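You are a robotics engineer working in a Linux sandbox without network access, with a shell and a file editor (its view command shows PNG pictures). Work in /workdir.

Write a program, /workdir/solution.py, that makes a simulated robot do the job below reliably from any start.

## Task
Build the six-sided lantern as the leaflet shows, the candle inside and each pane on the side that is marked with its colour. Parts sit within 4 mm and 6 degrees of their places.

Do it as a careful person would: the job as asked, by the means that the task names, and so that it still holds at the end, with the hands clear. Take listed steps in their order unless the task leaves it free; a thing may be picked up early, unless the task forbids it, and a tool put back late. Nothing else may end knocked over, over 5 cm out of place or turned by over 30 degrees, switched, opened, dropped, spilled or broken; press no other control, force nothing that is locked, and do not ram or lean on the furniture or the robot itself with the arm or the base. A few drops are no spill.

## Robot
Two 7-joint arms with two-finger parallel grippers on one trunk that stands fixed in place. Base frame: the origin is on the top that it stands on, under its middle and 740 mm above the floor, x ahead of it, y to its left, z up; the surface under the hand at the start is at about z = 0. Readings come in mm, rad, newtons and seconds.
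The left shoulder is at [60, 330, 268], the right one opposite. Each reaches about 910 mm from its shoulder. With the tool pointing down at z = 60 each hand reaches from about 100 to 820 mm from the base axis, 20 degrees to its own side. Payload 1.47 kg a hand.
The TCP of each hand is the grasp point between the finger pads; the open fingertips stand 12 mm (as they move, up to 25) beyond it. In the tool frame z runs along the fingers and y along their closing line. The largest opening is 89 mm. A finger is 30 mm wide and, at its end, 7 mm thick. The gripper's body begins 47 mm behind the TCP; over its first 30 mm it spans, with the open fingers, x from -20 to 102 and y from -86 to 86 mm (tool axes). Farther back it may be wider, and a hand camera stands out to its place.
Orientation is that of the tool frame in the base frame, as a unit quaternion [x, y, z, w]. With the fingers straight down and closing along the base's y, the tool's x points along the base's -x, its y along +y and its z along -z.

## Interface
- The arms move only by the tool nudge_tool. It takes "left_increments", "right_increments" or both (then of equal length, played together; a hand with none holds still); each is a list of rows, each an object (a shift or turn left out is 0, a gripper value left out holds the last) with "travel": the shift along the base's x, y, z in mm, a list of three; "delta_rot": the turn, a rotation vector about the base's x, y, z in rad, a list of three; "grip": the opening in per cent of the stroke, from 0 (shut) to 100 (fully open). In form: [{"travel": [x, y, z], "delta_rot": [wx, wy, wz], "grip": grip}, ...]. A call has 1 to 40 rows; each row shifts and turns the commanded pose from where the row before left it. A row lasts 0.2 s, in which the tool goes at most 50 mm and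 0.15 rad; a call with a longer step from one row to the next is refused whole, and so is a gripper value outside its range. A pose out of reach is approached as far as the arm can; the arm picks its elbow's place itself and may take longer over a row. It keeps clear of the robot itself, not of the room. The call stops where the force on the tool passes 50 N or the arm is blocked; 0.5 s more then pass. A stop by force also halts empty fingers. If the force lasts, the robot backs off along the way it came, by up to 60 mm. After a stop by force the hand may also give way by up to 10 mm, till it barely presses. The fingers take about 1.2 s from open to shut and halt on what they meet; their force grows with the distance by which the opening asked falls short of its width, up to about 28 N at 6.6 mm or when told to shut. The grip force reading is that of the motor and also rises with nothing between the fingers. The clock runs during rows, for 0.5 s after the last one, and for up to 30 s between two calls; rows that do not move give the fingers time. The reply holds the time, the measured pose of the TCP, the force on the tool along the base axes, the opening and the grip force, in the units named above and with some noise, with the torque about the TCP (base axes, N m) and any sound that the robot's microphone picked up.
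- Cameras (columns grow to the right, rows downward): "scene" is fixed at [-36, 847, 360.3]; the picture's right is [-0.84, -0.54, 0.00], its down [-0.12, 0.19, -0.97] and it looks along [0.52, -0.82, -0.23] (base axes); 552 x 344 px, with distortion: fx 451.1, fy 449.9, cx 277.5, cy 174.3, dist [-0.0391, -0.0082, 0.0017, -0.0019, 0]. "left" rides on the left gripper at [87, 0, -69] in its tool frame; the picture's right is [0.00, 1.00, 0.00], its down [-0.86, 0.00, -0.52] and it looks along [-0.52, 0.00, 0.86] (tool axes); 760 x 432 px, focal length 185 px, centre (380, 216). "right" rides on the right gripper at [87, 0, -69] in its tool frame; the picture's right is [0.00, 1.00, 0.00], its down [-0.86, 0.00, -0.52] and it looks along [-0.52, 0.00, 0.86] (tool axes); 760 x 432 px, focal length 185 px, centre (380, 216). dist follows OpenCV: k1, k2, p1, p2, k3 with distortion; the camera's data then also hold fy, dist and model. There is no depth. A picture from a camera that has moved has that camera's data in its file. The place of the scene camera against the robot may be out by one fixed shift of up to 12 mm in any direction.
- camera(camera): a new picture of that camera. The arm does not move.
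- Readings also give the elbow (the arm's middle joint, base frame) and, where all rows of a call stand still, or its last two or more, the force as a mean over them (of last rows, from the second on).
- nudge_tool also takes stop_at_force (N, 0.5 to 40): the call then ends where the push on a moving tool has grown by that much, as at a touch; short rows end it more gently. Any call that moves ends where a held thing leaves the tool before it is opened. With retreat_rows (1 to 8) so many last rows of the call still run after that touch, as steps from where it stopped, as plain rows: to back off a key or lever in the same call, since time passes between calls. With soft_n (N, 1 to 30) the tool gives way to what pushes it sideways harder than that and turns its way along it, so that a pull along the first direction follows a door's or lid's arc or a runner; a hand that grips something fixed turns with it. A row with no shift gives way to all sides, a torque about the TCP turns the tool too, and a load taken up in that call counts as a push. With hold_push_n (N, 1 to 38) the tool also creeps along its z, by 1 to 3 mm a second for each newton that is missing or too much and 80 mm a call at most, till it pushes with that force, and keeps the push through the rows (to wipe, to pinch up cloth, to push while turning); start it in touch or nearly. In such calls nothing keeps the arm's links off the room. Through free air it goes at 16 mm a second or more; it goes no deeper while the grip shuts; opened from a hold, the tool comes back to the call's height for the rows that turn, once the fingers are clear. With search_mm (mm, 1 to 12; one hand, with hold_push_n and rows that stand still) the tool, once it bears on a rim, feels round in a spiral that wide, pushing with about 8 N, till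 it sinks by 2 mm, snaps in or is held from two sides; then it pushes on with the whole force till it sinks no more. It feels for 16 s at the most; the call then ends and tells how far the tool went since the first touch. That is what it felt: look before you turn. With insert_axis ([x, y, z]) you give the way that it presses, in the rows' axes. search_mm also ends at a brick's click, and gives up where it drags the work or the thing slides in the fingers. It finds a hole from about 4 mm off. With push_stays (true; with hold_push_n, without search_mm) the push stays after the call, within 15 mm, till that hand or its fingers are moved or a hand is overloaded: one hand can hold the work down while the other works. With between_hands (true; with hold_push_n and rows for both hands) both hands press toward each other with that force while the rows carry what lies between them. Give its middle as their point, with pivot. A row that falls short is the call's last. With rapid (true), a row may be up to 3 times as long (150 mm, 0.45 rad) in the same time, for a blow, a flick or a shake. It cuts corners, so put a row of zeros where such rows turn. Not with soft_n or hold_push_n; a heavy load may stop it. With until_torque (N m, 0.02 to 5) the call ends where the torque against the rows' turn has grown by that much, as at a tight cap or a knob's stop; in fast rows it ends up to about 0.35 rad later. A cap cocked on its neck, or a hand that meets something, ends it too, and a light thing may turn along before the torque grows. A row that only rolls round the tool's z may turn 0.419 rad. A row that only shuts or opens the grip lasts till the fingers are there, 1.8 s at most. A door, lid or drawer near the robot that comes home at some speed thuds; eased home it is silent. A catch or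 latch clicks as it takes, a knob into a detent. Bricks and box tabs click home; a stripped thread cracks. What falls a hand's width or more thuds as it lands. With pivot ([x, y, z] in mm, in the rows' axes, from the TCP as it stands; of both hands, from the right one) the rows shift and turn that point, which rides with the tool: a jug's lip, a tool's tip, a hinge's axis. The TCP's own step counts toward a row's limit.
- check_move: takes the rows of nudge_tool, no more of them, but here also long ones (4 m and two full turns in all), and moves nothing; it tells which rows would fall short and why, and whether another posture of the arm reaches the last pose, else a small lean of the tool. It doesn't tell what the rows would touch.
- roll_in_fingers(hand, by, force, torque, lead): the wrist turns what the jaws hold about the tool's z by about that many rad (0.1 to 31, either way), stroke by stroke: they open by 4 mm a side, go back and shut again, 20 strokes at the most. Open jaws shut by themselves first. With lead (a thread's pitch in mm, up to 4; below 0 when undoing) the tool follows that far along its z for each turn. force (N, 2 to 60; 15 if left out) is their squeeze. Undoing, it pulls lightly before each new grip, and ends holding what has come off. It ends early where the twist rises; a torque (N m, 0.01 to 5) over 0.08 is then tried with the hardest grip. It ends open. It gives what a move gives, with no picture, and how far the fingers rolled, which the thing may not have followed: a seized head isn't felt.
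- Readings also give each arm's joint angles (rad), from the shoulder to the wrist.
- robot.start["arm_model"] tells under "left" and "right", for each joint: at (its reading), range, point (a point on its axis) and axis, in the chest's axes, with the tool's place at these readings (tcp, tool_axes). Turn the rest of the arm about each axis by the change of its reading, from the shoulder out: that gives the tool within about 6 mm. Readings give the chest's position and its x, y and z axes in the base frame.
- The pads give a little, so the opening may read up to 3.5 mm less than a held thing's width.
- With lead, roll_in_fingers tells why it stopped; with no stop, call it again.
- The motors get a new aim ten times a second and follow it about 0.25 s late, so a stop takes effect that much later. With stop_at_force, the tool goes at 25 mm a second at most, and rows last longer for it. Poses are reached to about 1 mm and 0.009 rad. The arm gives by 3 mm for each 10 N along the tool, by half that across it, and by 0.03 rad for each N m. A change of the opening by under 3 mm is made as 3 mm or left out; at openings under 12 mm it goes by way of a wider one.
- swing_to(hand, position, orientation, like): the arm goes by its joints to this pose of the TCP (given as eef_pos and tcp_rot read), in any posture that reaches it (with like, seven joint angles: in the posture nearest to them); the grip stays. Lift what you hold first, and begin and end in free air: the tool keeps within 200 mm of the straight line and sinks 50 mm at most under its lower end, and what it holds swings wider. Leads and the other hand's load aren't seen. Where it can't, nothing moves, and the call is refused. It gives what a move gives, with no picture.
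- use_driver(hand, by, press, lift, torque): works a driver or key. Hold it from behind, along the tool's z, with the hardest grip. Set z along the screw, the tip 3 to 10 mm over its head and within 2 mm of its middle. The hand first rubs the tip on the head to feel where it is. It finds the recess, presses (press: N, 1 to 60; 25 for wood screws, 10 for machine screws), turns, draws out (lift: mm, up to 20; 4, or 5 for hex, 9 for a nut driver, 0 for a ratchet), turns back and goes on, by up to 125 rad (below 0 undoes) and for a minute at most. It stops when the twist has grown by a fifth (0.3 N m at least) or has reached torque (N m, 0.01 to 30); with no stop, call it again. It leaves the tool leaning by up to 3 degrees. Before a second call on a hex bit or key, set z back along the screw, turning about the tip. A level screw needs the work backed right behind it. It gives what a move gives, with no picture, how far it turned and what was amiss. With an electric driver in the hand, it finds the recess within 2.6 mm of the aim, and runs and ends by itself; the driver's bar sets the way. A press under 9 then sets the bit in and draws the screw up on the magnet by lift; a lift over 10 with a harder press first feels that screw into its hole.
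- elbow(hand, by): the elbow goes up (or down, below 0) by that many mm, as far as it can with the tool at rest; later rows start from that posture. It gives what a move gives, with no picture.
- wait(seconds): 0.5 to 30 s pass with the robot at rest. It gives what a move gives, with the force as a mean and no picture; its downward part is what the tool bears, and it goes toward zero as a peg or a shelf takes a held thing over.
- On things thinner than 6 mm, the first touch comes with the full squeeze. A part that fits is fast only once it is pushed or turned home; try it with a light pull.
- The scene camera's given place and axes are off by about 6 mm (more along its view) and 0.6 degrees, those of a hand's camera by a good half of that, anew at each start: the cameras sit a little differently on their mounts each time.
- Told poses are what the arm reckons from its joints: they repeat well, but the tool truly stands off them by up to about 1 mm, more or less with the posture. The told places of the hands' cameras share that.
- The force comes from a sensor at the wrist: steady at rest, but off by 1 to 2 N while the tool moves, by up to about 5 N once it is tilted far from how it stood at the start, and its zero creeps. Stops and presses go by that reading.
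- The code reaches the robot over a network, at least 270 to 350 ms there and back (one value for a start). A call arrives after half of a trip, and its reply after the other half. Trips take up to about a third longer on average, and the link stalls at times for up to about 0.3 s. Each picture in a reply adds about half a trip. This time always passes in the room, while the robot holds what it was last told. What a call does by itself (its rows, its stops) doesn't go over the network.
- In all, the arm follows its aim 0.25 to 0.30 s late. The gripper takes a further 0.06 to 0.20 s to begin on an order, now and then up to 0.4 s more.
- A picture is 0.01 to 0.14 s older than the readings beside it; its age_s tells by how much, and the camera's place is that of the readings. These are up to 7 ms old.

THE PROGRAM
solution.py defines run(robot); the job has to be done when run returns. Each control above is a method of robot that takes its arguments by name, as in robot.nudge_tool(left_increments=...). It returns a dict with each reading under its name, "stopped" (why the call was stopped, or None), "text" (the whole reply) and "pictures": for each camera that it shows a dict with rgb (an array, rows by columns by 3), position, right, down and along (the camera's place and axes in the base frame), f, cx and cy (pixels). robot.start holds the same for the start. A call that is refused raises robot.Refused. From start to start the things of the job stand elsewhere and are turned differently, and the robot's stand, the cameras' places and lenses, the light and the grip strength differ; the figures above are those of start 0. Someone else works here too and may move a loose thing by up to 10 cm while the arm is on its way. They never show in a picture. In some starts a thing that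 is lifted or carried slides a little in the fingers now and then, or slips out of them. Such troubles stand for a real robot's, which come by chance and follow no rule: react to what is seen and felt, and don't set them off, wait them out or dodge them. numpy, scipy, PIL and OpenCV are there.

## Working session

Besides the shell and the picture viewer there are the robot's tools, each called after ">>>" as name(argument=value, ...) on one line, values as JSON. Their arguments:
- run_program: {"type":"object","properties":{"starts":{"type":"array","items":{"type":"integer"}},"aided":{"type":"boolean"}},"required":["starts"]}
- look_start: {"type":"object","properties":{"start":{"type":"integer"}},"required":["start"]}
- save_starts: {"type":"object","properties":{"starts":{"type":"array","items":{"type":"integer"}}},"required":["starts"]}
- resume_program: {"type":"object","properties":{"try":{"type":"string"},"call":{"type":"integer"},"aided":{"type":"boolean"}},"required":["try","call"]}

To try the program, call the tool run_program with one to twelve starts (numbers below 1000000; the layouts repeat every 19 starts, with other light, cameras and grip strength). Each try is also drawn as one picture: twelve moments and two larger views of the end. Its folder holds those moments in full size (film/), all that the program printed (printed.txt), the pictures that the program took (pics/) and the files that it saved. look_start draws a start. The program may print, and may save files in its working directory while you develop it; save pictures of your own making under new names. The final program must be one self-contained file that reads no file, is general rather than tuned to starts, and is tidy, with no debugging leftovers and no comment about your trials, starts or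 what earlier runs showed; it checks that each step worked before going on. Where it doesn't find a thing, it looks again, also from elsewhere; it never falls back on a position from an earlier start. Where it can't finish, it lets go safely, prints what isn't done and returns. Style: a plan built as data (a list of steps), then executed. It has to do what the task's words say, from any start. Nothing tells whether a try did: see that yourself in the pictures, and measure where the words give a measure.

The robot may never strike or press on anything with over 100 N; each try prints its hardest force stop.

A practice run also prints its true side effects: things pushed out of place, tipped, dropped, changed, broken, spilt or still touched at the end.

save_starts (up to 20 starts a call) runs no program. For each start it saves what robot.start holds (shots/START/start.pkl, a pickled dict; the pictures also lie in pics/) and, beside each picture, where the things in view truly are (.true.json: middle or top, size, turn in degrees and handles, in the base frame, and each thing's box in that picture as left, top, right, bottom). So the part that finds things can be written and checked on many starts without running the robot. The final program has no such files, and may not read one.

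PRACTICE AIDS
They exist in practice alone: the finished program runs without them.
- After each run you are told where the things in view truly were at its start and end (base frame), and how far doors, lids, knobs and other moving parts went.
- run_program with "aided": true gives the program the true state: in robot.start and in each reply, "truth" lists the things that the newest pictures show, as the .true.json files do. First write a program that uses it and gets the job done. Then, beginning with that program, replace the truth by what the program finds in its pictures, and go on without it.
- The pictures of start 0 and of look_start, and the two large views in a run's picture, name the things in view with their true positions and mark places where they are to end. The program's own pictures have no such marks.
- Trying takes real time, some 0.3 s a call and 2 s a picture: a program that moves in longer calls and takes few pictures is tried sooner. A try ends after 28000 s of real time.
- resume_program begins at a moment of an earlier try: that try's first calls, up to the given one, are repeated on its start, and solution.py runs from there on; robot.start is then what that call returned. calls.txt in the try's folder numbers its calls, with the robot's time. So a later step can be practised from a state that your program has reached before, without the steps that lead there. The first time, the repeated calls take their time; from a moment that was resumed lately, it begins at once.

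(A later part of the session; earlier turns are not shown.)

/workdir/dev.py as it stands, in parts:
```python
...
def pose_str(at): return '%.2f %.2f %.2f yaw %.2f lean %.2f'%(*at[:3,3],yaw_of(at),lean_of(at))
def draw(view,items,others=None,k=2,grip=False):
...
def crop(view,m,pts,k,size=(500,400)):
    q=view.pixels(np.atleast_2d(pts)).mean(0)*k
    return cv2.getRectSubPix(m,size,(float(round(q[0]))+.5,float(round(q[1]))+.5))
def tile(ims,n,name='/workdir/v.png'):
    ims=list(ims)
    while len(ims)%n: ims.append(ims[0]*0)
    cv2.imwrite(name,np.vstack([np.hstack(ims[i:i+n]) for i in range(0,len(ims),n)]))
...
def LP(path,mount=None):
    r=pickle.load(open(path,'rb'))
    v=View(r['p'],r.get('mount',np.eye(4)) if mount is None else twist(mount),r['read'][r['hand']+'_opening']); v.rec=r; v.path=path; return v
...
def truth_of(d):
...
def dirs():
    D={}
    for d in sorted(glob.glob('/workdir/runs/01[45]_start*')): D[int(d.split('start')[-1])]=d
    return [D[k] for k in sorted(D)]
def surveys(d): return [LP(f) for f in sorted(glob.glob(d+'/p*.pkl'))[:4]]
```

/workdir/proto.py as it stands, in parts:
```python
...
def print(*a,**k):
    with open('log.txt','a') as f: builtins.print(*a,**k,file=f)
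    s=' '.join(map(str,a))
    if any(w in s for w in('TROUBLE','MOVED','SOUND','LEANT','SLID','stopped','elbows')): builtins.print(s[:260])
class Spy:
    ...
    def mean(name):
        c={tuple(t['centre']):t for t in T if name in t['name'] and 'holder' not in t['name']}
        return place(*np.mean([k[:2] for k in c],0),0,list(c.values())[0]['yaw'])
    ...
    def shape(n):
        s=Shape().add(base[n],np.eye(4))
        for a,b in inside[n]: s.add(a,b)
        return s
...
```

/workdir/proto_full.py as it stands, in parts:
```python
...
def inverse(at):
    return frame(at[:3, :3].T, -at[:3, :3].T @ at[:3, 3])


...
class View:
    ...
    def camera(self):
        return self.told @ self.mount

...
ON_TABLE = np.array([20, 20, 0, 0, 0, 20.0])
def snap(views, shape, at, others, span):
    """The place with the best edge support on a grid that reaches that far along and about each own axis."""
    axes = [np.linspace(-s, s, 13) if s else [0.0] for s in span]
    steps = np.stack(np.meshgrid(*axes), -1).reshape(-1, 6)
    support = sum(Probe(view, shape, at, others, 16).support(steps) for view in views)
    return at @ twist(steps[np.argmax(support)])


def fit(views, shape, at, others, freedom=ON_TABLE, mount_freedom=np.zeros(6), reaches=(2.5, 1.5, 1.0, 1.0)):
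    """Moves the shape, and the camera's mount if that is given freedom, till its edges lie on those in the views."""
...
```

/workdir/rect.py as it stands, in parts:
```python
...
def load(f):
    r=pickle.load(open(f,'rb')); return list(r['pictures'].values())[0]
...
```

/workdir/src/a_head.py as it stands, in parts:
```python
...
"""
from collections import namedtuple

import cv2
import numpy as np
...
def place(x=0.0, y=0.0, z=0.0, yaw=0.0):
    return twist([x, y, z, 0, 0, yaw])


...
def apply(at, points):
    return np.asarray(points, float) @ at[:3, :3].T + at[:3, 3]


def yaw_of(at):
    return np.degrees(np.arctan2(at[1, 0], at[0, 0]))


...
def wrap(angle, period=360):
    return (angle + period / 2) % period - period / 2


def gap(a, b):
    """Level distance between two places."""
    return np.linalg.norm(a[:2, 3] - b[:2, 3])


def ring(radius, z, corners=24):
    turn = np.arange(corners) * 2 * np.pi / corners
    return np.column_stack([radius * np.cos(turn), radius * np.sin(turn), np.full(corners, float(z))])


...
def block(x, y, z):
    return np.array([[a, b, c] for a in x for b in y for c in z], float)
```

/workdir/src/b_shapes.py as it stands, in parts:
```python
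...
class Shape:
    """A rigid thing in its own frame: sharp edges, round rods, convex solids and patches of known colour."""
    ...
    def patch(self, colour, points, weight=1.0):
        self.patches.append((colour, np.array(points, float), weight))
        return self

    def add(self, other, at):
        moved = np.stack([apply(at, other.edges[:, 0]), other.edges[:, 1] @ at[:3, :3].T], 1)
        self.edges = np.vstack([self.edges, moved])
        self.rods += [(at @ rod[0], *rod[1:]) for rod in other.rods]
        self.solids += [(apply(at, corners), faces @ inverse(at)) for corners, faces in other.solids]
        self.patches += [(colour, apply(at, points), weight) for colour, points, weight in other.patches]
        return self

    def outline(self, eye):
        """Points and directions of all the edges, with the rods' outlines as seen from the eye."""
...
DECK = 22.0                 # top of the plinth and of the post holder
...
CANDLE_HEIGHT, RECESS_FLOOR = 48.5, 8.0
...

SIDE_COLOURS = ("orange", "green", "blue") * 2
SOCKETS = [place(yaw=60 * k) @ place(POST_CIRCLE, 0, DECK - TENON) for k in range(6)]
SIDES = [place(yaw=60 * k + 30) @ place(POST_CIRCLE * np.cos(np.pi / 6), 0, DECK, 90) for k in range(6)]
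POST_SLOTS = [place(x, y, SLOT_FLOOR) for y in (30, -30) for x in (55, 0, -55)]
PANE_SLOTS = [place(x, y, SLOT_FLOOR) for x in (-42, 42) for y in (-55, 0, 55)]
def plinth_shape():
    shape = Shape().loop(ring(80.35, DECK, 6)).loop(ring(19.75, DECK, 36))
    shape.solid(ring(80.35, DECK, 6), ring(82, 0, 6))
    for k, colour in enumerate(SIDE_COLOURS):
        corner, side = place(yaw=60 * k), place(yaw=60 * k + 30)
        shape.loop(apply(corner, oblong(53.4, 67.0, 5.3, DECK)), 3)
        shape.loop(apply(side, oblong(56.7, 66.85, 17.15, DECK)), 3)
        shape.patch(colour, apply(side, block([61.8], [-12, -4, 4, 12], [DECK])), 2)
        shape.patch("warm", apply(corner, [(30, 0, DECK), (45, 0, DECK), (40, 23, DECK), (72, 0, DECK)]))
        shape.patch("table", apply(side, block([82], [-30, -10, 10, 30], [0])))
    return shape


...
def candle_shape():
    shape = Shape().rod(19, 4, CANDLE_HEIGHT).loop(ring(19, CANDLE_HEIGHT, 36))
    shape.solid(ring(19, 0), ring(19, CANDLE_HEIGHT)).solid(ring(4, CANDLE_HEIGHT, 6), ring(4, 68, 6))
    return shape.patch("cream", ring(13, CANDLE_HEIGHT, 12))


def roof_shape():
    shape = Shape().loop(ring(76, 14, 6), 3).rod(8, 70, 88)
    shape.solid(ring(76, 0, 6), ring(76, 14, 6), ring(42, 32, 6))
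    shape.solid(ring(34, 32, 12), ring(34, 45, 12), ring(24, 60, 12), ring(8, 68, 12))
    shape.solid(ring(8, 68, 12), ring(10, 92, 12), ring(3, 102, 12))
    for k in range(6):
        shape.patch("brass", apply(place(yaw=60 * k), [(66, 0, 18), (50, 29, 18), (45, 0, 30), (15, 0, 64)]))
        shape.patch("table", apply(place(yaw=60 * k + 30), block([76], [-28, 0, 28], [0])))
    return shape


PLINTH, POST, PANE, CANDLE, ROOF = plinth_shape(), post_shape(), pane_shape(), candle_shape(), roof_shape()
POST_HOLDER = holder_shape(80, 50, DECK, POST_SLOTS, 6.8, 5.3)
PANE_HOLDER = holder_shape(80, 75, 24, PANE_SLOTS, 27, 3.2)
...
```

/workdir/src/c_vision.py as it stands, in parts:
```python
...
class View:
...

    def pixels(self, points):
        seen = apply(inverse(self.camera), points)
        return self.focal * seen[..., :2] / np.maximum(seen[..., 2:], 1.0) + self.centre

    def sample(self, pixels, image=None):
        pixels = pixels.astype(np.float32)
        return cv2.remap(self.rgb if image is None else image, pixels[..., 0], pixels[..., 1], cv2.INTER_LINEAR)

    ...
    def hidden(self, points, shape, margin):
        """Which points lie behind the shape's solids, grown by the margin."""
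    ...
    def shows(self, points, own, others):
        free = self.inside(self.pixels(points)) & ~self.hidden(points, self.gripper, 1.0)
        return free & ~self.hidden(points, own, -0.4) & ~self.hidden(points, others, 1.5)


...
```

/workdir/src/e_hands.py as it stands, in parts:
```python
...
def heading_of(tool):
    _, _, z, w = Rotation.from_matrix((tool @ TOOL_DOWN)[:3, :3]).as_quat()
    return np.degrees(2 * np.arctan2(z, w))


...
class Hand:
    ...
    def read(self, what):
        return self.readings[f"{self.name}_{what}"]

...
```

View /workdir/v.png

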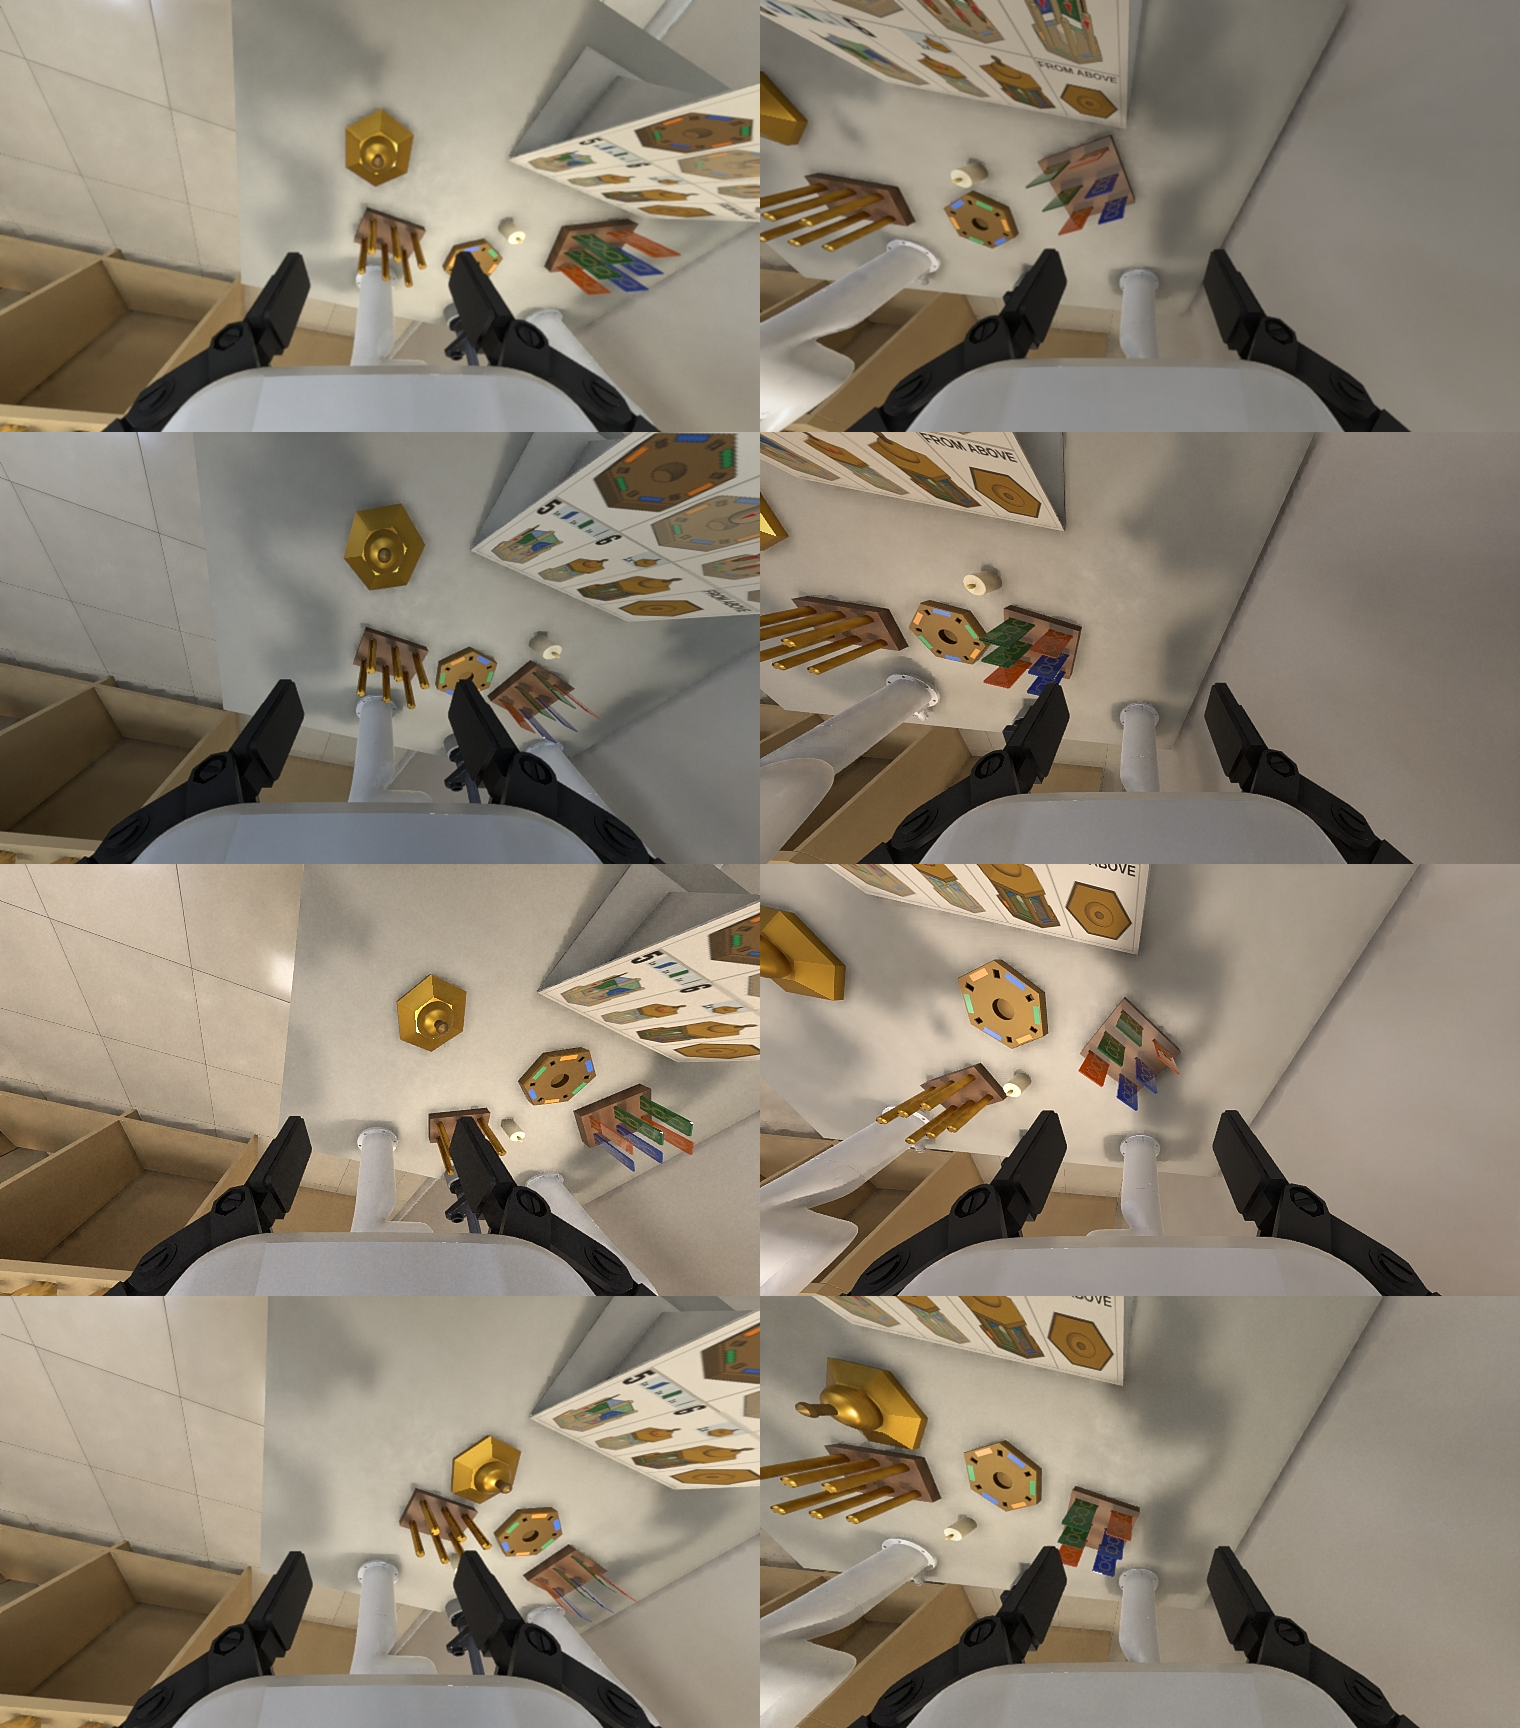

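```bash
cd /workdir && python - <<'E'
s=open('src/b_shapes.py').read()
s=s.replace('''    for k, colour in enumerate(SIDE_COLOURS):
        corner, side''','''    for k in range(6):
        corner, side''')
s=s.replace('shape.patch(colour, apply(side, block([61.8], [-12, -4, 4, 12], [DECK])), 2)','shape.patch("mark", apply(side, MARK))')
s=s.replace('''SIDE_COLOURS = ("orange", "green", "blue") * 2
''','''MARK = block([61.8], [-12, -4, 4, 12], [DECK])
''')
s=s.replace('''    return shape.patch("cream", ring(13, CANDLE_HEIGHT, 12))''','''    return shape.patch("cream", ring(13, CANDLE_HEIGHT, 12), 2).patch("table", ring(30, CANDLE_HEIGHT, 12))''')
open('src/b_shapes.py','w').write(s)
E
cat > src/d_search.py <<'E'


# Ranges of log(red / green), log(green / blue) and log(green), each taken against the table's.
TONES = {
    "table": [(-0.08, 0.07), (-0.1, 0.12), (-9, 0.16)],
    "cream": [(-0.15, 0.08), (-0.08, 0.25), (0.16, 9)],
    "wood": [(0.08, 0.38), (0.02, 0.33), (-9, -0.2)],
    "warm": [(0.09, 0.36), (0.3, 0.72), (-9, 9)],
    "brass": [(0.08, 0.6), (0.55, 9), (-9, 9)],
    "green": [(-9, -0.06), (0.1, 9), (-9, 9)],
    "blue": [(-9, 0.1), (-9, -0.14), (-9, 9)],
    "orange": [(0.34, 9), (0.05, 9), (-9, 9)],
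    "peach": [(0.12, 0.5), (0.2, 0.8), (-0.03, 9)],
}
BLENDS = {"glass": ("green", "blue", "orange"), "mark": ("green", "blue", "peach")}
WORK_AREA = np.array([(40.0, -520.0), (640.0, 660.0)])


class Tones:
    """The colours in a view, freed of the camera's cast."""

    def __init__(self, view):
        self.view, self.maps = view, {}
        table = block(range(100, 520, 20), range(-300, 460, 20), [0])
        table = table[view.shows(table, Shape(), Shape())]
        white = np.median(view.sample(view.pixels(table)[None])[0], 0) if len(table) else view.rgb.mean((0, 1))
        red, green, blue = np.moveaxis(np.log((cv2.GaussianBlur(view.rgb, (0, 0), 0.6) + 4) / (white + 4)), 2, 0)
        self.ratios = np.dstack([red - green, green - blue, green])
        rows, columns = np.mgrid[2:view.rgb.shape[0]:4, 2:view.rgb.shape[1]:4]
        rays = np.dstack([(np.dstack([columns, rows]) - view.centre) / view.focal, np.ones(rows.shape)])
        covered = view.hidden(apply(view.camera, 400 * rays.reshape(-1, 3)), view.gripper, 2.0)
        self.clear = cv2.resize(np.float32(~covered).reshape(rows.shape), view.rgb.shape[1::-1])

    def likeness(self, colour):
        """From 0 to 1 for each pixel."""
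        if colour in BLENDS:
            return np.max([self.likeness(one) for one in BLENDS[colour]], 0)
        low, high = np.float32(TONES[colour]).T
        return np.clip(np.minimum(self.ratios - low, high - self.ratios).min(2) / 0.08 + 0.5, 0, 1)

    def votes(self, colour, points):
        """1 where a point shows that colour, -1 where it shows another, 0 where it is out of sight."""
        if colour not in self.maps:
            self.maps[colour] = (2 * self.likeness(colour) - 1) * self.clear
        return self.view.sample(self.view.pixels(points), self.maps[colour])


def likely_places(views, shape, area, period, count, cell=4.0, rim=32):
    """The places in the area where the views best show the shape's colours."""
    x, y = np.meshgrid(*(np.arange(low - rim * cell, high + rim * cell, cell) for low, high in area.T), indexing="ij")
    spots = [(colour, point, weight) for colour, points, weight in shape.patches for point in points]
    maps = {(colour, z): sum(view.tones.votes(colour, np.dstack([x, y, np.full(x.shape, z)])) for view in views)
            for colour, z in {(colour, point[2]) for colour, point, _ in spots}}
    rows, columns = np.array(x.shape) - 2 * rim
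    yaws = np.arange(0, period, 5)
    score = np.zeros((len(yaws), rows, columns), np.float32)
    for layer, yaw in zip(score, yaws):
        cells = rim + np.rint(apply(place(yaw=yaw), [point for _, point, _ in spots]) / cell).astype(int)
        for (colour, point, weight), (i, j, _) in zip(spots, cells):
            layer += weight * maps[colour, point[2]][i:i + rows, j:j + columns]
    found = []
    for _ in range(count):
        k, i, j = np.unravel_index(score.argmax(), score.shape)
        found.append(place(x[i + rim, j + rim], y[i + rim, j + rim], 0, yaws[k]))
        score[abs(wrap(yaws - yaws[k], period)) <= 15, max(0, i - 4):i + 5, max(0, j - 4):j + 5] = -np.inf
    return found


def colour_match(views, shape, at, others):
    """The share of the shape's patches in sight that show their colour."""
    total = seen = 0.0
    for view in views:
        for colour, points, weight in shape.patches:
            points = apply(at, points)
            points = points[view.shows(points, Shape(), others)]
            if len(points):
                total += weight * view.tones.votes(colour, points[None]).sum()
                seen += weight * len(points)
    return 0.5 + 0.5 * total / seen if seen else 0.0
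E
python - <<'E'
s=open('/workdir/src/c_vision.py').read()
s=s.replace('''    def pixels(self, points):''','''    @cached_property
    def tones(self):
        return Tones(self)

    def pixels(self, points):''')
open('/workdir/src/c_vision.py','w').write(s)
s=open('/workdir/src/a_head.py').read()
s=s.replace('from collections import namedtuple\n','from collections import namedtuple\nfrom functools import cached_property\n')
open('/workdir/src/a_head.py','w').write(s)
E
cat > t7.py <<'E'
exec(open('dev.py').read())
import time
sh=dict(plinth=PLINTH,candle=CANDLE,roof=ROOF,posts=Shape().add(POST_HOLDER,np.eye(4)),panes=Shape().add(PANE_HOLDER,np.eye(4)))
for s in POST_SLOTS: sh['posts'].add(POST,s)
for s in PANE_SLOTS: sh['panes'].add(PANE,s)
per=dict(plinth=60,candle=5,roof=60,posts=180,panes=180)
for d in dirs()+['/workdir/runs/013_start8']:
    W=truth_of(d); V=surveys(d); out=d[-7:]; t=time.time()
    for k in W:
        c=likely_places(V,sh[k],WORK_AREA,per[k],4)
        e=[(gap(a,W[k]),abs(wrap(yaw_of(a)-yaw_of(W[k]),per[k]))) for a in c]
        i=[j for j,(g,y) in enumerate(e) if g<14 and y<10]
        m=[colour_match(V,sh[k],a,Shape()) for a in c]
        far=[m[j] for j in range(4) if e[j][0]>40]
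        out+=' | %s #%s %2.0f %2.0f m%.2f/%.2f'%(k[:3],i[0] if i else 'X',*e[i[0] if i else 0],m[i[0] if i else 0],max(far,default=0))
    print(out,'%.1f'%(time.time()-t))
E
python t7.py
```

```text
_start1 | pli #0  2  2 m0.83/0.00 | pos #0  2  3 m0.66/0.59 | pan #0  3  2 m0.61/0.58 | can #0  3  0 m0.91/0.49 | roo #0  3  1 m0.83/0.00 2.6
_start2 | pli #0  4  2 m0.84/0.00 | pos #0  2  0 m0.65/0.00 | pan #0  5  0 m0.61/0.56 | can #0  3  0 m0.92/0.65 | roo #0  4  2 m0.81/0.00 1.9
_start3 | pli #0  4  0 m0.80/0.00 | pos #0  1  2 m0.69/0.55 | pan #0  8  3 m0.61/0.59 | can #0  4  1 m0.82/0.52 | roo #0  1  2 m0.90/0.00 1.5
_start4 | pli #0  1  1 m0.81/0.00 | pos #0  1  0 m0.67/0.55 | pan #0  4  1 m0.60/0.53 | can #0  6  2 m0.76/0.63 | roo #0  4  2 m0.85/0.00 1.6
_start5 | pli #0  5  1 m0.82/0.00 | pos #0  2  2 m0.70/0.00 | pan #0  7  1 m0.62/0.58 | can #0  3  0 m0.79/0.62 | roo #0  5  7 m0.88/0.00 1.2
_start6 | pli #0  3  1 m0.79/0.00 | pos #0  3  2 m0.65/0.56 | pan #1  4  2 m0.57/0.57 | can #0  4  1 m0.78/0.48 | roo #0  2  4 m0.85/0.00 1.3
_start7 | pli #0  5  2 m0.82/0.00 | pos #0  7  2 m0.71/0.58 | pan #0  4  2 m0.61/0.57 | can #0  9  0 m0.75/0.68 | roo #0  4  0 m0.87/0.00 1.3
_start9 | pli #0  0  1 m0.90/0.00 | pos #0  3  3 m0.70/0.56 | pan #0  4  3 m0.62/0.60 | can #0  4  0 m0.90/0.59 | roo #0  3  4 m0.85/0.00 1.5
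start10 | pli #0  5  3 m0.86/0.00 | pos #0  3  1 m0.70/0.56 | pan #0  3  4 m0.59/0.56 | can #0  8  0 m0.85/0.68 | roo #0  3  4 m0.80/0.00 2.0
start11 | pli #0  2  2 m0.81/0.00 | pos #0  2  2 m0.69/0.56 | pan #1  3  1 m0.58/0.59 | can #0  3  2 m0.94/0.53 | roo #0  3  2 m0.86/0.00 1.3
start12 | pli #0  3  1 m0.85/0.00 | pos #0  5  2 m0.67/0.00 | pan #0  4  1 m0.62/0.55 | can #0  5  1 m0.84/0.57 | roo #0  4  6 m0.85/0.00 1.8
start13 | pli #0  8  2 m0.77/0.00 | pos #0 10  3 m0.69/0.00 | pan #2 10  0 m0.56/0.62 | can #0  3  2 m0.72/0.55 | roo #0  8  0 m0.81/0.00 2.4
start14 | pli #0  1  0 m0.87/0.00 | pos #0  1  3 m0.70/0.55 | pan #0  5  3 m0.61/0.55 | can #0  2  0 m0.85/0.57 | roo #0  4  1 m0.85/0.00 1.3
start15 | pli #0  4  2 m0.78/0.00 | pos #0  2  2 m0.68/0.56 | pan #0  7  0 m0.62/0.55 | can #0  6  1 m0.75/0.54 | roo #0  6  0 m0.87/0.00 1.5
start16 | pli #0  3  1 m0.80/0.00 | pos #0  2  0 m0.70/0.00 | pan #0  5  1 m0.63/0.55 | can #0  5  2 m0.87/0.59 | roo #0  5  3 m0.86/0.00 1.3
start17 | pli #0  3  1 m0.85/0.00 | pos #0  2  2 m0.66/0.57 | pan #0  1  3 m0.62/0.54 | can #0  5  0 m0.90/0.62 | roo #0  3  5 m0.80/0.00 1.7
_start8 | pli #0  4  2 m0.84/0.00 | pos #0  7  5 m0.74/0.61 | pan #0  3  3 m0.56/0.60 | can #X 74  2 m0.70/0.70 | roo #0  3  6 m0.79/0.00 1.4
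```

```bash
cd /workdir && cat >> src/d_search.py <<'E'


def best_views(views, shape, at, others, count=4):
    """The views that show most of the shape, and show it largest."""
    def extent(view):
        points = apply(at, shape.outline(apply(inverse(at), view.camera[:3, 3]))[0][::3])
        points = points[view.shows(points, Shape().add(shape, at), others)]
        return (1 / np.linalg.norm(points - view.camera[:3, 3], axis=1)).sum()
    return sorted(views, key=extent, reverse=True)[:count]
E
cat >> dev.py <<'E'
def twelve(d):
    F=sorted(glob.glob(d+'/p*.pkl')); M={}
    for f in F[12:]:
        r=pickle.load(open(f,'rb')); M[r['hand']]=r['mount']
        if len(M)==2: break
    V=[LP(f) for f in F[:12]]
    for v in V: v.mount=M.get(v.rec['hand'],v.mount)
    return V
E
cat > t7.py <<'E'
exec(open('dev.py').read())
import time
sh=dict(plinth=PLINTH,roof=ROOF,posts=Shape().add(POST_HOLDER,np.eye(4)),panes=Shape().add(PANE_HOLDER,np.eye(4)),candle=CANDLE)
for s in POST_SLOTS: sh['posts'].add(POST,s)
for s in PANE_SLOTS: sh['panes'].add(PANE,s)
per=dict(plinth=60,candle=5,roof=60,posts=180,panes=180)
for d in dirs()+['/workdir/runs/013_start8']:
    W=truth_of(d); V=twelve(d); out=d[-7:]; t=time.time(); O=Shape()
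    for k in sh:
        c=likely_places(V,sh[k],WORK_AREA,per[k],5)
        fr=ON_TABLE*[1,1,1,1,1,k!='candle']; R=[]
        for a in c:
            vs=best_views(V,sh[k],a,O); f=fit(vs,sh[k],snap(vs,sh[k],a,O,fr*.4),O,fr)
            R.append((gap(f.at,W[k]),abs(wrap(yaw_of(f.at)-yaw_of(W[k]),per[k])),f.share,colour_match(vs,sh[k],f.at,O),f.at))
        good=[r for r in R if r[0]<3 and r[1]<3]; bad=[r for r in R if not(r[0]<3 and r[1]<3)]
        g=max(good,key=lambda r:r[2]) if good else [0]*4; b=max(bad,key=lambda r:r[2]) if bad else [0]*4
        out+=' | %s%s %.1f s%.2f/%.2f m%.2f/%.2f'%(k[:3],[i for i,r in enumerate(R) if r[0]<3 and r[1]<3][:1],g[0],g[2],b[2],g[3],b[3])
        if good: O.add(sh[k],g[4])
    print(out,'%.1f'%(time.time()-t))
E
python t7.py
```

```text
_start1 | pli[0] 0.6 s0.85/0.41 m0.82/0.75 | roo[0] 1.9 s0.94/0.49 m0.77/0.70 | pos[0] 1.9 s0.77/0.44 m0.66/0.64 | pan[0] 0.7 s0.62/0.44 m0.60/0.57 | can[0] 0.2 s0.69/0.02 m0.90/0.70 8.1
_start2 | pli[0] 1.2 s0.94/0.44 m0.83/0.76 | roo[0] 0.7 s0.92/0.54 m0.78/0.75 | pos[0] 1.1 s0.88/0.43 m0.63/0.43 | pan[0] 0.8 s0.70/0.43 m0.60/0.44 | can[0] 0.8 s0.93/0.12 m0.83/0.59 7.7
_start3 | pli[0] 1.0 s0.89/0.42 m0.81/0.56 | roo[0] 1.2 s0.87/0.67 m0.83/0.76 | pos[0] 0.5 s0.87/0.51 m0.65/0.62 | pan[] 0.0 s0.00/0.67 m0.00/0.58 | can[0] 1.3 s0.85/0.23 m0.84/0.55 7.7
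_start4 | pli[0] 0.6 s0.83/0.38 m0.82/0.63 | roo[0] 0.4 s0.80/0.54 m0.69/0.64 | pos[0] 0.6 s0.79/0.41 m0.68/0.53 | pan[0] 1.4 s0.55/0.35 m0.55/0.41 | can[0] 1.7 s0.65/0.08 m0.79/0.49 7.7
_start5 | pli[0] 1.4 s0.80/0.38 m0.79/0.58 | roo[0] 1.5 s0.92/0.57 m0.73/0.68 | pos[0] 1.4 s0.88/0.50 m0.62/0.41 | pan[0] 1.9 s0.67/0.39 m0.59/0.46 | can[0] 0.8 s0.78/0.29 m0.84/0.57 7.6
_start6 | pli[0] 1.6 s0.80/0.37 m0.82/0.59 | roo[0] 1.7 s0.87/0.29 m0.80/0.73 | pos[0] 1.7 s0.81/0.43 m0.69/0.48 | pan[0] 1.9 s0.59/0.43 m0.54/0.42 | can[0] 2.3 s0.77/0.00 m0.82/0.45 7.7
_start7 | pli[0] 2.0 s0.86/0.41 m0.85/0.77 | roo[0] 2.7 s0.65/0.40 m0.87/0.76 | pos[] 0.0 s0.00/0.88 m0.00/0.65 | pan[0] 1.9 s0.66/0.39 m0.61/0.51 | can[] 0.0 s0.00/0.81 m0.00/0.76 7.1
_start9 | pli[0] 1.3 s0.82/0.39 m0.78/0.57 | roo[0] 0.9 s0.86/0.65 m0.83/0.82 | pos[0] 0.8 s0.84/0.43 m0.62/0.49 | pan[0] 1.7 s0.63/0.32 m0.56/0.44 | can[] 0.0 s0.00/0.79 m0.00/0.61 7.7
start10 | pli[0] 1.3 s0.77/0.38 m0.78/0.72 | roo[] 0.0 s0.00/0.93 m0.00/0.82 | pos[] 0.0 s0.00/0.86 m0.00/0.65 | pan[0] 2.1 s0.57/0.39 m0.58/0.52 | can[0] 2.7 s0.93/0.05 m0.73/0.61 7.0
start11 | pli[0] 1.1 s0.83/0.49 m0.88/0.79 | roo[0] 1.0 s0.80/0.46 m0.83/0.68 | pos[0] 1.8 s0.77/0.53 m0.67/0.55 | pan[0] 0.8 s0.67/0.47 m0.61/0.55 | can[0] 1.3 s0.83/0.45 m0.93/0.56 7.7
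start12 | pli[0] 1.0 s0.80/0.38 m0.84/0.61 | roo[0] 2.0 s0.67/0.41 m0.77/0.76 | pos[0] 1.7 s0.91/0.46 m0.66/0.60 | pan[0] 2.6 s0.71/0.33 m0.59/0.50 | can[0] 1.1 s0.84/0.10 m0.68/0.63 7.6
start13 | pli[0] 1.5 s0.88/0.43 m0.78/0.71 | roo[0] 2.1 s0.87/0.55 m0.84/0.75 | pos[0] 2.0 s0.76/0.42 m0.66/0.54 | pan[0] 1.9 s0.63/0.48 m0.58/0.47 | can[] 0.0 s0.00/0.78 m0.00/0.74 7.4
start14 | pli[0] 1.0 s0.88/0.38 m0.84/0.63 | roo[0] 0.9 s0.92/0.34 m0.81/0.70 | pos[0] 0.9 s0.89/0.38 m0.66/0.52 | pan[0] 0.7 s0.62/0.43 m0.61/0.52 | can[0] 1.5 s0.73/0.13 m0.91/0.60 7.6
start15 | pli[0] 0.4 s0.84/0.41 m0.85/0.78 | roo[0] 0.9 s0.79/0.49 m0.80/0.69 | pos[0] 1.0 s0.85/0.49 m0.65/0.55 | pan[0] 1.3 s0.53/0.42 m0.58/0.54 | can[0] 0.5 s0.92/0.30 m0.91/0.47 7.6
start16 | pli[0] 1.1 s0.88/0.42 m0.84/0.63 | roo[0] 0.6 s0.95/0.46 m0.75/0.75 | pos[0] 0.9 s0.90/0.54 m0.68/0.47 | pan[0] 2.3 s0.71/0.49 m0.58/0.54 | can[0] 0.9 s0.80/0.24 m0.88/0.42 7.6
start17 | pli[0] 0.6 s0.79/0.38 m0.82/0.59 | roo[0] 2.2 s0.82/0.47 m0.79/0.77 | pos[0] 0.8 s0.84/0.43 m0.62/0.50 | pan[0] 1.5 s0.62/0.44 m0.62/0.49 | can[0] 2.0 s0.79/0.15 m0.80/0.56 7.5
_start8 | pli[0] 2.0 s0.84/0.40 m0.77/0.71 | roo[2] 2.4 s0.75/0.53 m0.73/0.75 | pos[] 0.0 s0.00/0.86 m0.00/0.69 | pan[1] 1.9 s0.59/0.39 m0.57/0.44 | can[] 0.0 s0.00/0.10 m0.00/0.70 6.9
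```

```bash
cd /workdir && cat > t8.py <<'E'
exec(open('dev.py').read())
d='/workdir/runs/013_start8'
W=truth_of(d); V=twelve(d); print({k:pose_str(a) for k,a in W.items()}); print([v.rec['tag'] for v in V])
ims=[]
for v in V:
    m=draw(v,[(CANDLE,W['candle'])],k=2); ims.append(crop(v,m,W['candle'][:3,3]+[0,0,30],2,(360,260)))
tile(ims,4)
E
python t8.py
```

```text
{'plinth': '350.00 128.00 0.00 yaw 157.00 lean 0.00', 'posts': '233.00 406.00 0.00 yaw -105.00 lean 0.00', 'panes': '306.00 -90.00 0.00 yaw -92.00 lean 0.00', 'candle': '178.00 163.00 0.00 yaw -93.00 lean 0.00', 'roof': '428.00 441.00 0.00 yaw -54.00 lean 0.00'}
['survey', 'survey', 'calib', 'calib', 'calib', 'calib', 'calib', 'calib', 'calib', 'calib', 'pick_hi', 'pick_mid']
```

View /workdir/v.png

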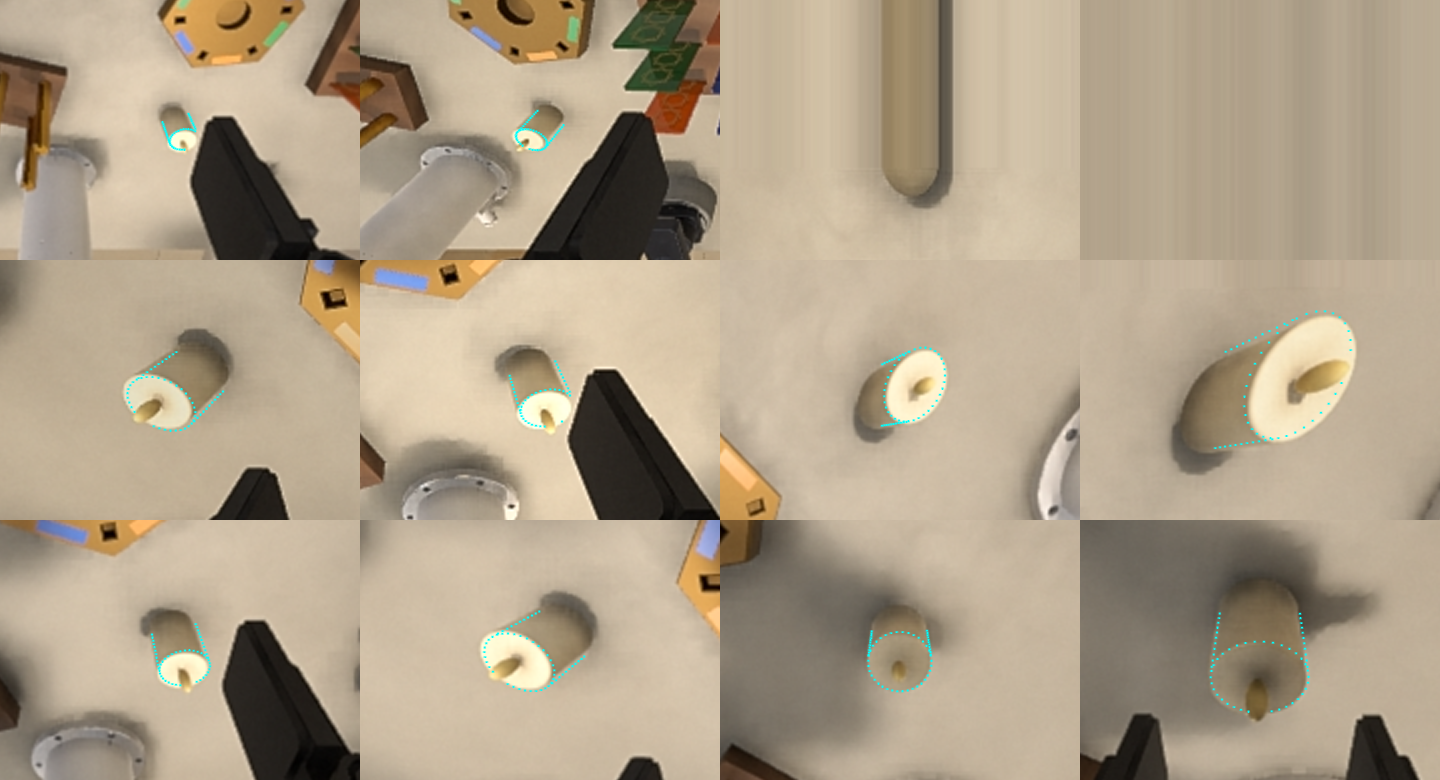

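```bash
cd /workdir && cat > t8.py <<'E'
exec(open('dev.py').read())
A=[];B=[];C=[]
for d in dirs():
    W=truth_of(d)
    for f in sorted(glob.glob(d+'/p*.pkl'))[4:14]:
        v=LP(f)
        if v.rec['tag']=='calib': v.mount=twelve(d)[4 if v.rec['hand']=='right' else 9].mount
        p=apply(W['candle'],ring(12,CANDLE_HEIGHT,12)); ok=v.shows(p,Shape(),Shape())
        if ok.sum()<10: continue
        r=np.median(v.sample(v.pixels(p[ok])[None],v.tones.ratios)[0],0); (A if v.rec['tag']=='calib' else B).append(r)
        if v.rec['tag']!='calib':
            p=apply(W['candle'],ring(45,0,24)); ok=v.shows(p,Shape().add(CANDLE,W['candle']),Shape())
            C.append(np.median(v.sample(v.pixels(p[ok])[None],v.tones.ratios)[0],0))
for a in (A,B,C):
    a=np.array(a); print(len(a),*[np.percentile(a[:,i],[2,15,50,85,98]) for i in range(3)])
a=np.array(A+B); a=a[a[:,2]<0.15]; print(len(a),*[np.percentile(a[:,i],[2,15,50,85,98]) for i in range(3)])
E
python t8.py
```

```text
83 [-0.11 -0.07 -0.02  0.    0.03] [-0.07 -0.01  0.03  0.06  0.08] [0.04 0.31 0.38 0.47 0.56]
32 [-0.13 -0.01  0.01  0.03  0.05] [0.04 0.04 0.06 0.09 0.12] [-0.29 -0.17 -0.01  0.33  0.43]
32 [-0.16 -0.04 -0.01 -0.    0.01] [-0.05 -0.03 -0.01  0.01  0.02] [-0.41 -0.3   0.01  0.08  0.18]
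29 [-0.02 -0.01  0.02  0.03  0.05] [0.02 0.04 0.06 0.09 0.12] [-0.29 -0.21 -0.03  0.11  0.15]
```

```bash
cd /workdir && cat t5.py; cat > mkheld.py <<'E'
exec(open('dev.py').read())
D=[]
for d in sorted(glob.glob('/workdir/runs/01[45]_start*')):
    cur=None
    for f in sorted(glob.glob(d+'/p*.pkl')):
        r=pickle.load(open(f,'rb'))
        if r['tag'] not in('gripped','place_hi','place_mid','aside','place_roof','stuck'): continue
        v=LP(f); tool=v.tool
        c=[t for t in r['truth'] if t['name'].split()[-1] in('post','pane','votive','roof')]
        t=min(c,key=lambda t:np.linalg.norm(apply(tool,[0,0,35])-t['centre']))
        kind=t['name'].split()[-1]; h=dict(post=124,pane=108,votive=t['size'][2],roof=t['size'][2])[kind]
        loc=apply(inverse(tool),t['centre'])
        if np.linalg.norm(loc-[0,0,35])>60: continue
        rec=dict(f=f,tag=r['tag'],kind=kind,centre=loc,yaw=wrap(t['yaw']-heading_of(tool)),tilt=t['tilt'],name=t['name'])
        if r['tag']=='gripped':
            held=inverse(tool)@place(*t['centre'][:2],t['centre'][2]-h/2,t['yaw']); cur=dict(kind=kind,held=held,pics=[rec]); D.append(cur)
        elif cur and cur['kind']==kind: cur['pics'].append(rec)
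pickle.dump(D,open('held.pkl','wb')); print(len(D))
for c in D:
    a=c['pics'][0]
    for b in c['pics'][1:]:
        dc=b['centre']-a['centre']; dy=wrap(b['yaw']-a['yaw'])
        if np.linalg.norm(dc)>2.5 or abs(dy)>2.5 or b['tilt']>1: print(b['f'][14:],c['kind'],b['tag'],dc,round(dy,1),b['tilt'])
E
python mkheld.py
```

```text
exec(open('dev.py').read())
for d in sorted(glob.glob('runs/01[3-9]_start*')):
    seq=[]
    def flush():
        if len(seq)>1:
            a=np.array([s[1] for s in seq]); 
            if np.ptp(a[:,3])>1.8 or np.ptp(a[:,2])>2 or a[:,4].max()>2: print(d[5:],seq[0][2],' | '.join('%s z%.1f y%.1f t%d'%(s[0],s[1][2]-a[0,2],s[1][3]-round(a[0,3]/15)*15,s[1][4]) for s in seq))
        seq.clear()
    for f in sorted(glob.glob(d+'/p*.pkl')):
        r=pickle.load(open(f,'rb'))
        if r['tag']=='gripped': flush()
        if r['tag'] not in('gripped','place_hi','place_mid','aside','place_roof','stuck'): continue
        c=[t for t in r['truth'] if t['name'].split()[-1] in('post','pane','votive','roof')]
        if not c: continue
        p=r['p']; tool=frame(Rotation.from_matrix(np.column_stack([p[k] for k in ("right", "down", "along")])).as_matrix(),p['position'])@inverse(CAMERA_IN_TOOL)
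        t=min(c,key=lambda t:np.linalg.norm(tool[:3,3]-t['centre']-[0,0,30]))
        up=tool_at(tool[:3,3],heading_of(tool)); rel=apply(inverse(up),t['centre'])
        y=wrap(heading_of(tool)-t['yaw']); 
        if seq: y=seq[0][1][3]+wrap(y-seq[0][1][3])
        if len(seq)<4: seq.append((f[-7:-4],[*rel,y,t['tilt']],t['name'].split()[-1]+' %d'%round(y)))
    flush()
175
014_start1/p173.pkl post place_hi [0.53 1.61 3.04] 2.9 2
014_start1/p175.pkl post place_mid [0.26 1.36 2.53] 2.7 2
014_start1/p178.pkl post stuck [1.23 1.56 2.22] 2.8 0
014_start1/p186.pkl post stuck [2.05 1.04 2.39] 3.1 1
014_start1/p193.pkl post stuck [1.05 1.14 2.59] 2.7 0
014_start1/p385.pkl pane place_hi [1.3  0.13 6.81] -0.1 1
014_start1/p387.pkl pane place_mid [2.21 0.38 6.6 ] -0.1 0
014_start1/p413.pkl roof aside [ 0.32 -1.59  5.07] 2.1 0
014_start1/p415.pkl roof place_roof [ 0.76 -1.95  5.16] 2.1 0
014_start2/p231.pkl pane place_hi [-0.72 -0.33  3.26] 0.9 1
014_start2/p233.pkl pane place_mid [-0.38  0.32  2.73] 0.9 1
014_start2/p266.pkl pane stuck [ 2.71 -0.75 -0.9 ] 0.6 4
014_start2/p271.pkl pane stuck [ 2.77 -0.69 -0.95] 0.6 4
014_start2/p276.pkl pane stuck [ 3.6  -0.72 -0.87] 0.7 4
014_start2/p283.pkl pane stuck [ 2.74 -0.19 -0.02] -0.1 4
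014_start2/p288.pkl pane stuck [ 3.01 -0.9  -0.95] -0.1 4
014_start4/p041.pkl votive place_hi [-0.05 -0.21  0.4 ] 5.9 0
014_start4/p043.pkl votive place_mid [-0.53 -0.67 -0.02] 5.4 0
014_start4/p224.pkl pane place_hi [ 2.63  0.65 19.26] -0.6 1
014_start4/p226.pkl pane place_mid [ 2.55  0.66 19.71] -0.6 1
014_start4/p252.pkl pane place_hi [1.12 2.47 0.54] -0.5 1
014_start4/p332.pkl pane place_hi [1.43 1.   4.86] -0.5 0
014_start4/p334.pkl pane place_mid [1.21 1.38 4.72] -0.5 0
014_start5/p042.pkl votive place_hi [-0.4  -0.61  0.98] -3.4 0
014_start5/p044.pkl votive place_mid [-1.42  0.04  0.69] -3.4 0
014_start5/p193.pkl post place_hi [-1.03 -2.42 -0.15] 0.4 1
014_start5/p195.pkl post place_mid [-0.3  -2.74  0.03] -0.1 1
014_start5/p202.pkl post stuck [-0.73 -2.78 -0.44] 0.3 0
014_start5/p225.pkl post place_hi [-0.85  2.5   0.09] 0.5 0
014_start5/p234.pkl post stuck [-0.44  2.97 -0.62] 0.5 0
015_start10/p074.pkl post place_hi [ 0.37 -0.57  2.72] 1.9 0
015_start10/p167.pkl post place_hi [2.38 1.42 1.71] -3.1 1
015_start10/p169.pkl post place_mid [2.28 1.02 1.88] -3.2 1
015_start10/p173.pkl post stuck [1.65 1.12 1.95] -3.2 0
015_start10/p178.pkl post stuck [1.32 0.77 1.94] -3.2 1
015_start10/p184.pkl post stuck [2.58 1.11 1.68] -3.3 0
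015_start10/p188.pkl post stuck [1.88 1.42 1.75] -3.2 1
015_start10/p196.pkl post stuck [2.69 1.38 1.63] -3.2 0
015_start12/p096.pkl post place_hi [0.72 0.03 1.18] 2.7 0
015_start12/p098.pkl post place_mid [0.58 0.52 1.52] 2.6 0
015_start12/p103.pkl post stuck [0.38 0.12 1.29] 2.6 0
015_start12/p111.pkl post stuck [0.54 0.12 1.31] 2.7 0
015_start12/p115.pkl post stuck [ 0.28 -0.16  1.11] 2.8 1
015_start12/p122.pkl post stuck [-0.18 -0.22  1.17] 2.8 1
015_start12/p130.pkl post stuck [ 0.96 -0.3   1.26] 2.8 1
015_start15/p095.pkl post place_mid [-1.02 -0.79 -0.35] 7.3 0
015_start15/p100.pkl post stuck [-1.59 -0.42  0.44] 7.3 0
015_start15/p108.pkl post stuck [-1.28 -0.15  0.22] 7.8 0
015_start15/p112.pkl post stuck [-1.01  0.06  0.43] 7.3 1
015_start15/p117.pkl post stuck [-1.75 -0.61  0.05] 7.3 1
015_start15/p125.pkl post stuck [-1.05 -0.84  0.03] 8.3 1
015_start16/p138.pkl post place_hi [-2.16  1.28 -0.13] -0.3 0
015_start17/p276.pkl pane place_hi [ 0.66 -2.63  0.01] 0.4 0
015_start17/p363.pkl pane place_hi [ 1.2  -2.42  0.21] 0.7 0
015_start17/p365.pkl pane place_mid [ 1.42 -2.14  0.64] 0.7 0
015_start3/p127.pkl post place_hi [-0.65  1.37 24.75] 6.1 0
015_start3/p129.pkl post place_mid [-0.34  1.53 24.58] 6.1 0
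015_start3/p136.pkl post stuck [ 0.08  1.09 25.13] 5.7 0
015_start3/p143.pkl post stuck [-0.13  0.61 24.97] 4.7 1
015_start3/p151.pkl post stuck [-0.41  1.38 24.92] 4.7 0
015_start3/p159.pkl post stuck [-1.27  1.35 24.88] 4.7 1
015_start3/p167.pkl post stuck [ 0.58  1.15 24.81] 4.2 0
015_start6/p264.pkl pane place_hi [ 0.13  2.59 -0.31] -0.0 1
015_start6/p266.pkl pane place_mid [-0.65  2.81  0.22] 0.0 0
015_start7/p248.pkl pane place_hi [-2.82  1.01  6.83] 0.7 0
015_start7/p250.pkl pane place_mid [-2.96  0.73  6.99] 0.7 0
015_start9/p123.pkl post place_hi [-0.31  0.95  1.75] 2.5 0
015_start9/p125.pkl post place_mid [0.35 0.55 2.08] 3.0 0
015_start9/p231.pkl pane place_hi [-0.57 -1.3  10.39] 0.5 0
015_start9/p233.pkl pane place_mid [ 0.07 -1.39 10.1 ] 0.4 0
015_start9/p261.pkl pane place_hi [-1.87 -2.48  3.66] -0.0 1
015_start9/p263.pkl pane place_mid [-1.56 -2.53  3.35] 0.5 1
015_start9/p344.pkl pane place_hi [-2.42 -1.86  0.11] 0.4 1
015_start9/p346.pkl pane place_mid [-2.62 -2.12 -0.39] 0.4 1
```

```bash
cd /workdir && cat > t9.py <<'E'
exec(open('dev.py').read())
D=pickle.load(open('held.pkl','rb'))
import collections
print(collections.Counter((c['kind'],round(c['pics'][0]['yaw']/15)*15) for c in D if c['kind']=='post'))
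ims=[];seen=collections.Counter()
for c in D:
    k=round(c['pics'][0]['yaw']/15)*15
    if c['kind']=='post' and seen[k]<1 and len(c['pics'])>2:
        seen[k]+=1
        for r in (c['pics'][0],c['pics'][2]):
            v=LP(r['f']); m=draw(v,[],k=5); m=crop(v,m,apply(v.tool,[[0,0,-25],[0,0,107]]),5,(230,1000)); cv2.putText(m,str(k),(5,20),0,.7,(0,0,255),2); ims.append(m)
tile(ims[:8],8)
E
python t9.py
```

```text
Counter({('post', 120): 28, ('post', 90): 16, ('post', 60): 15, ('post', 180): 10, ('post', -180): 9, ('post', 0): 6, ('post', -120): 3})
```

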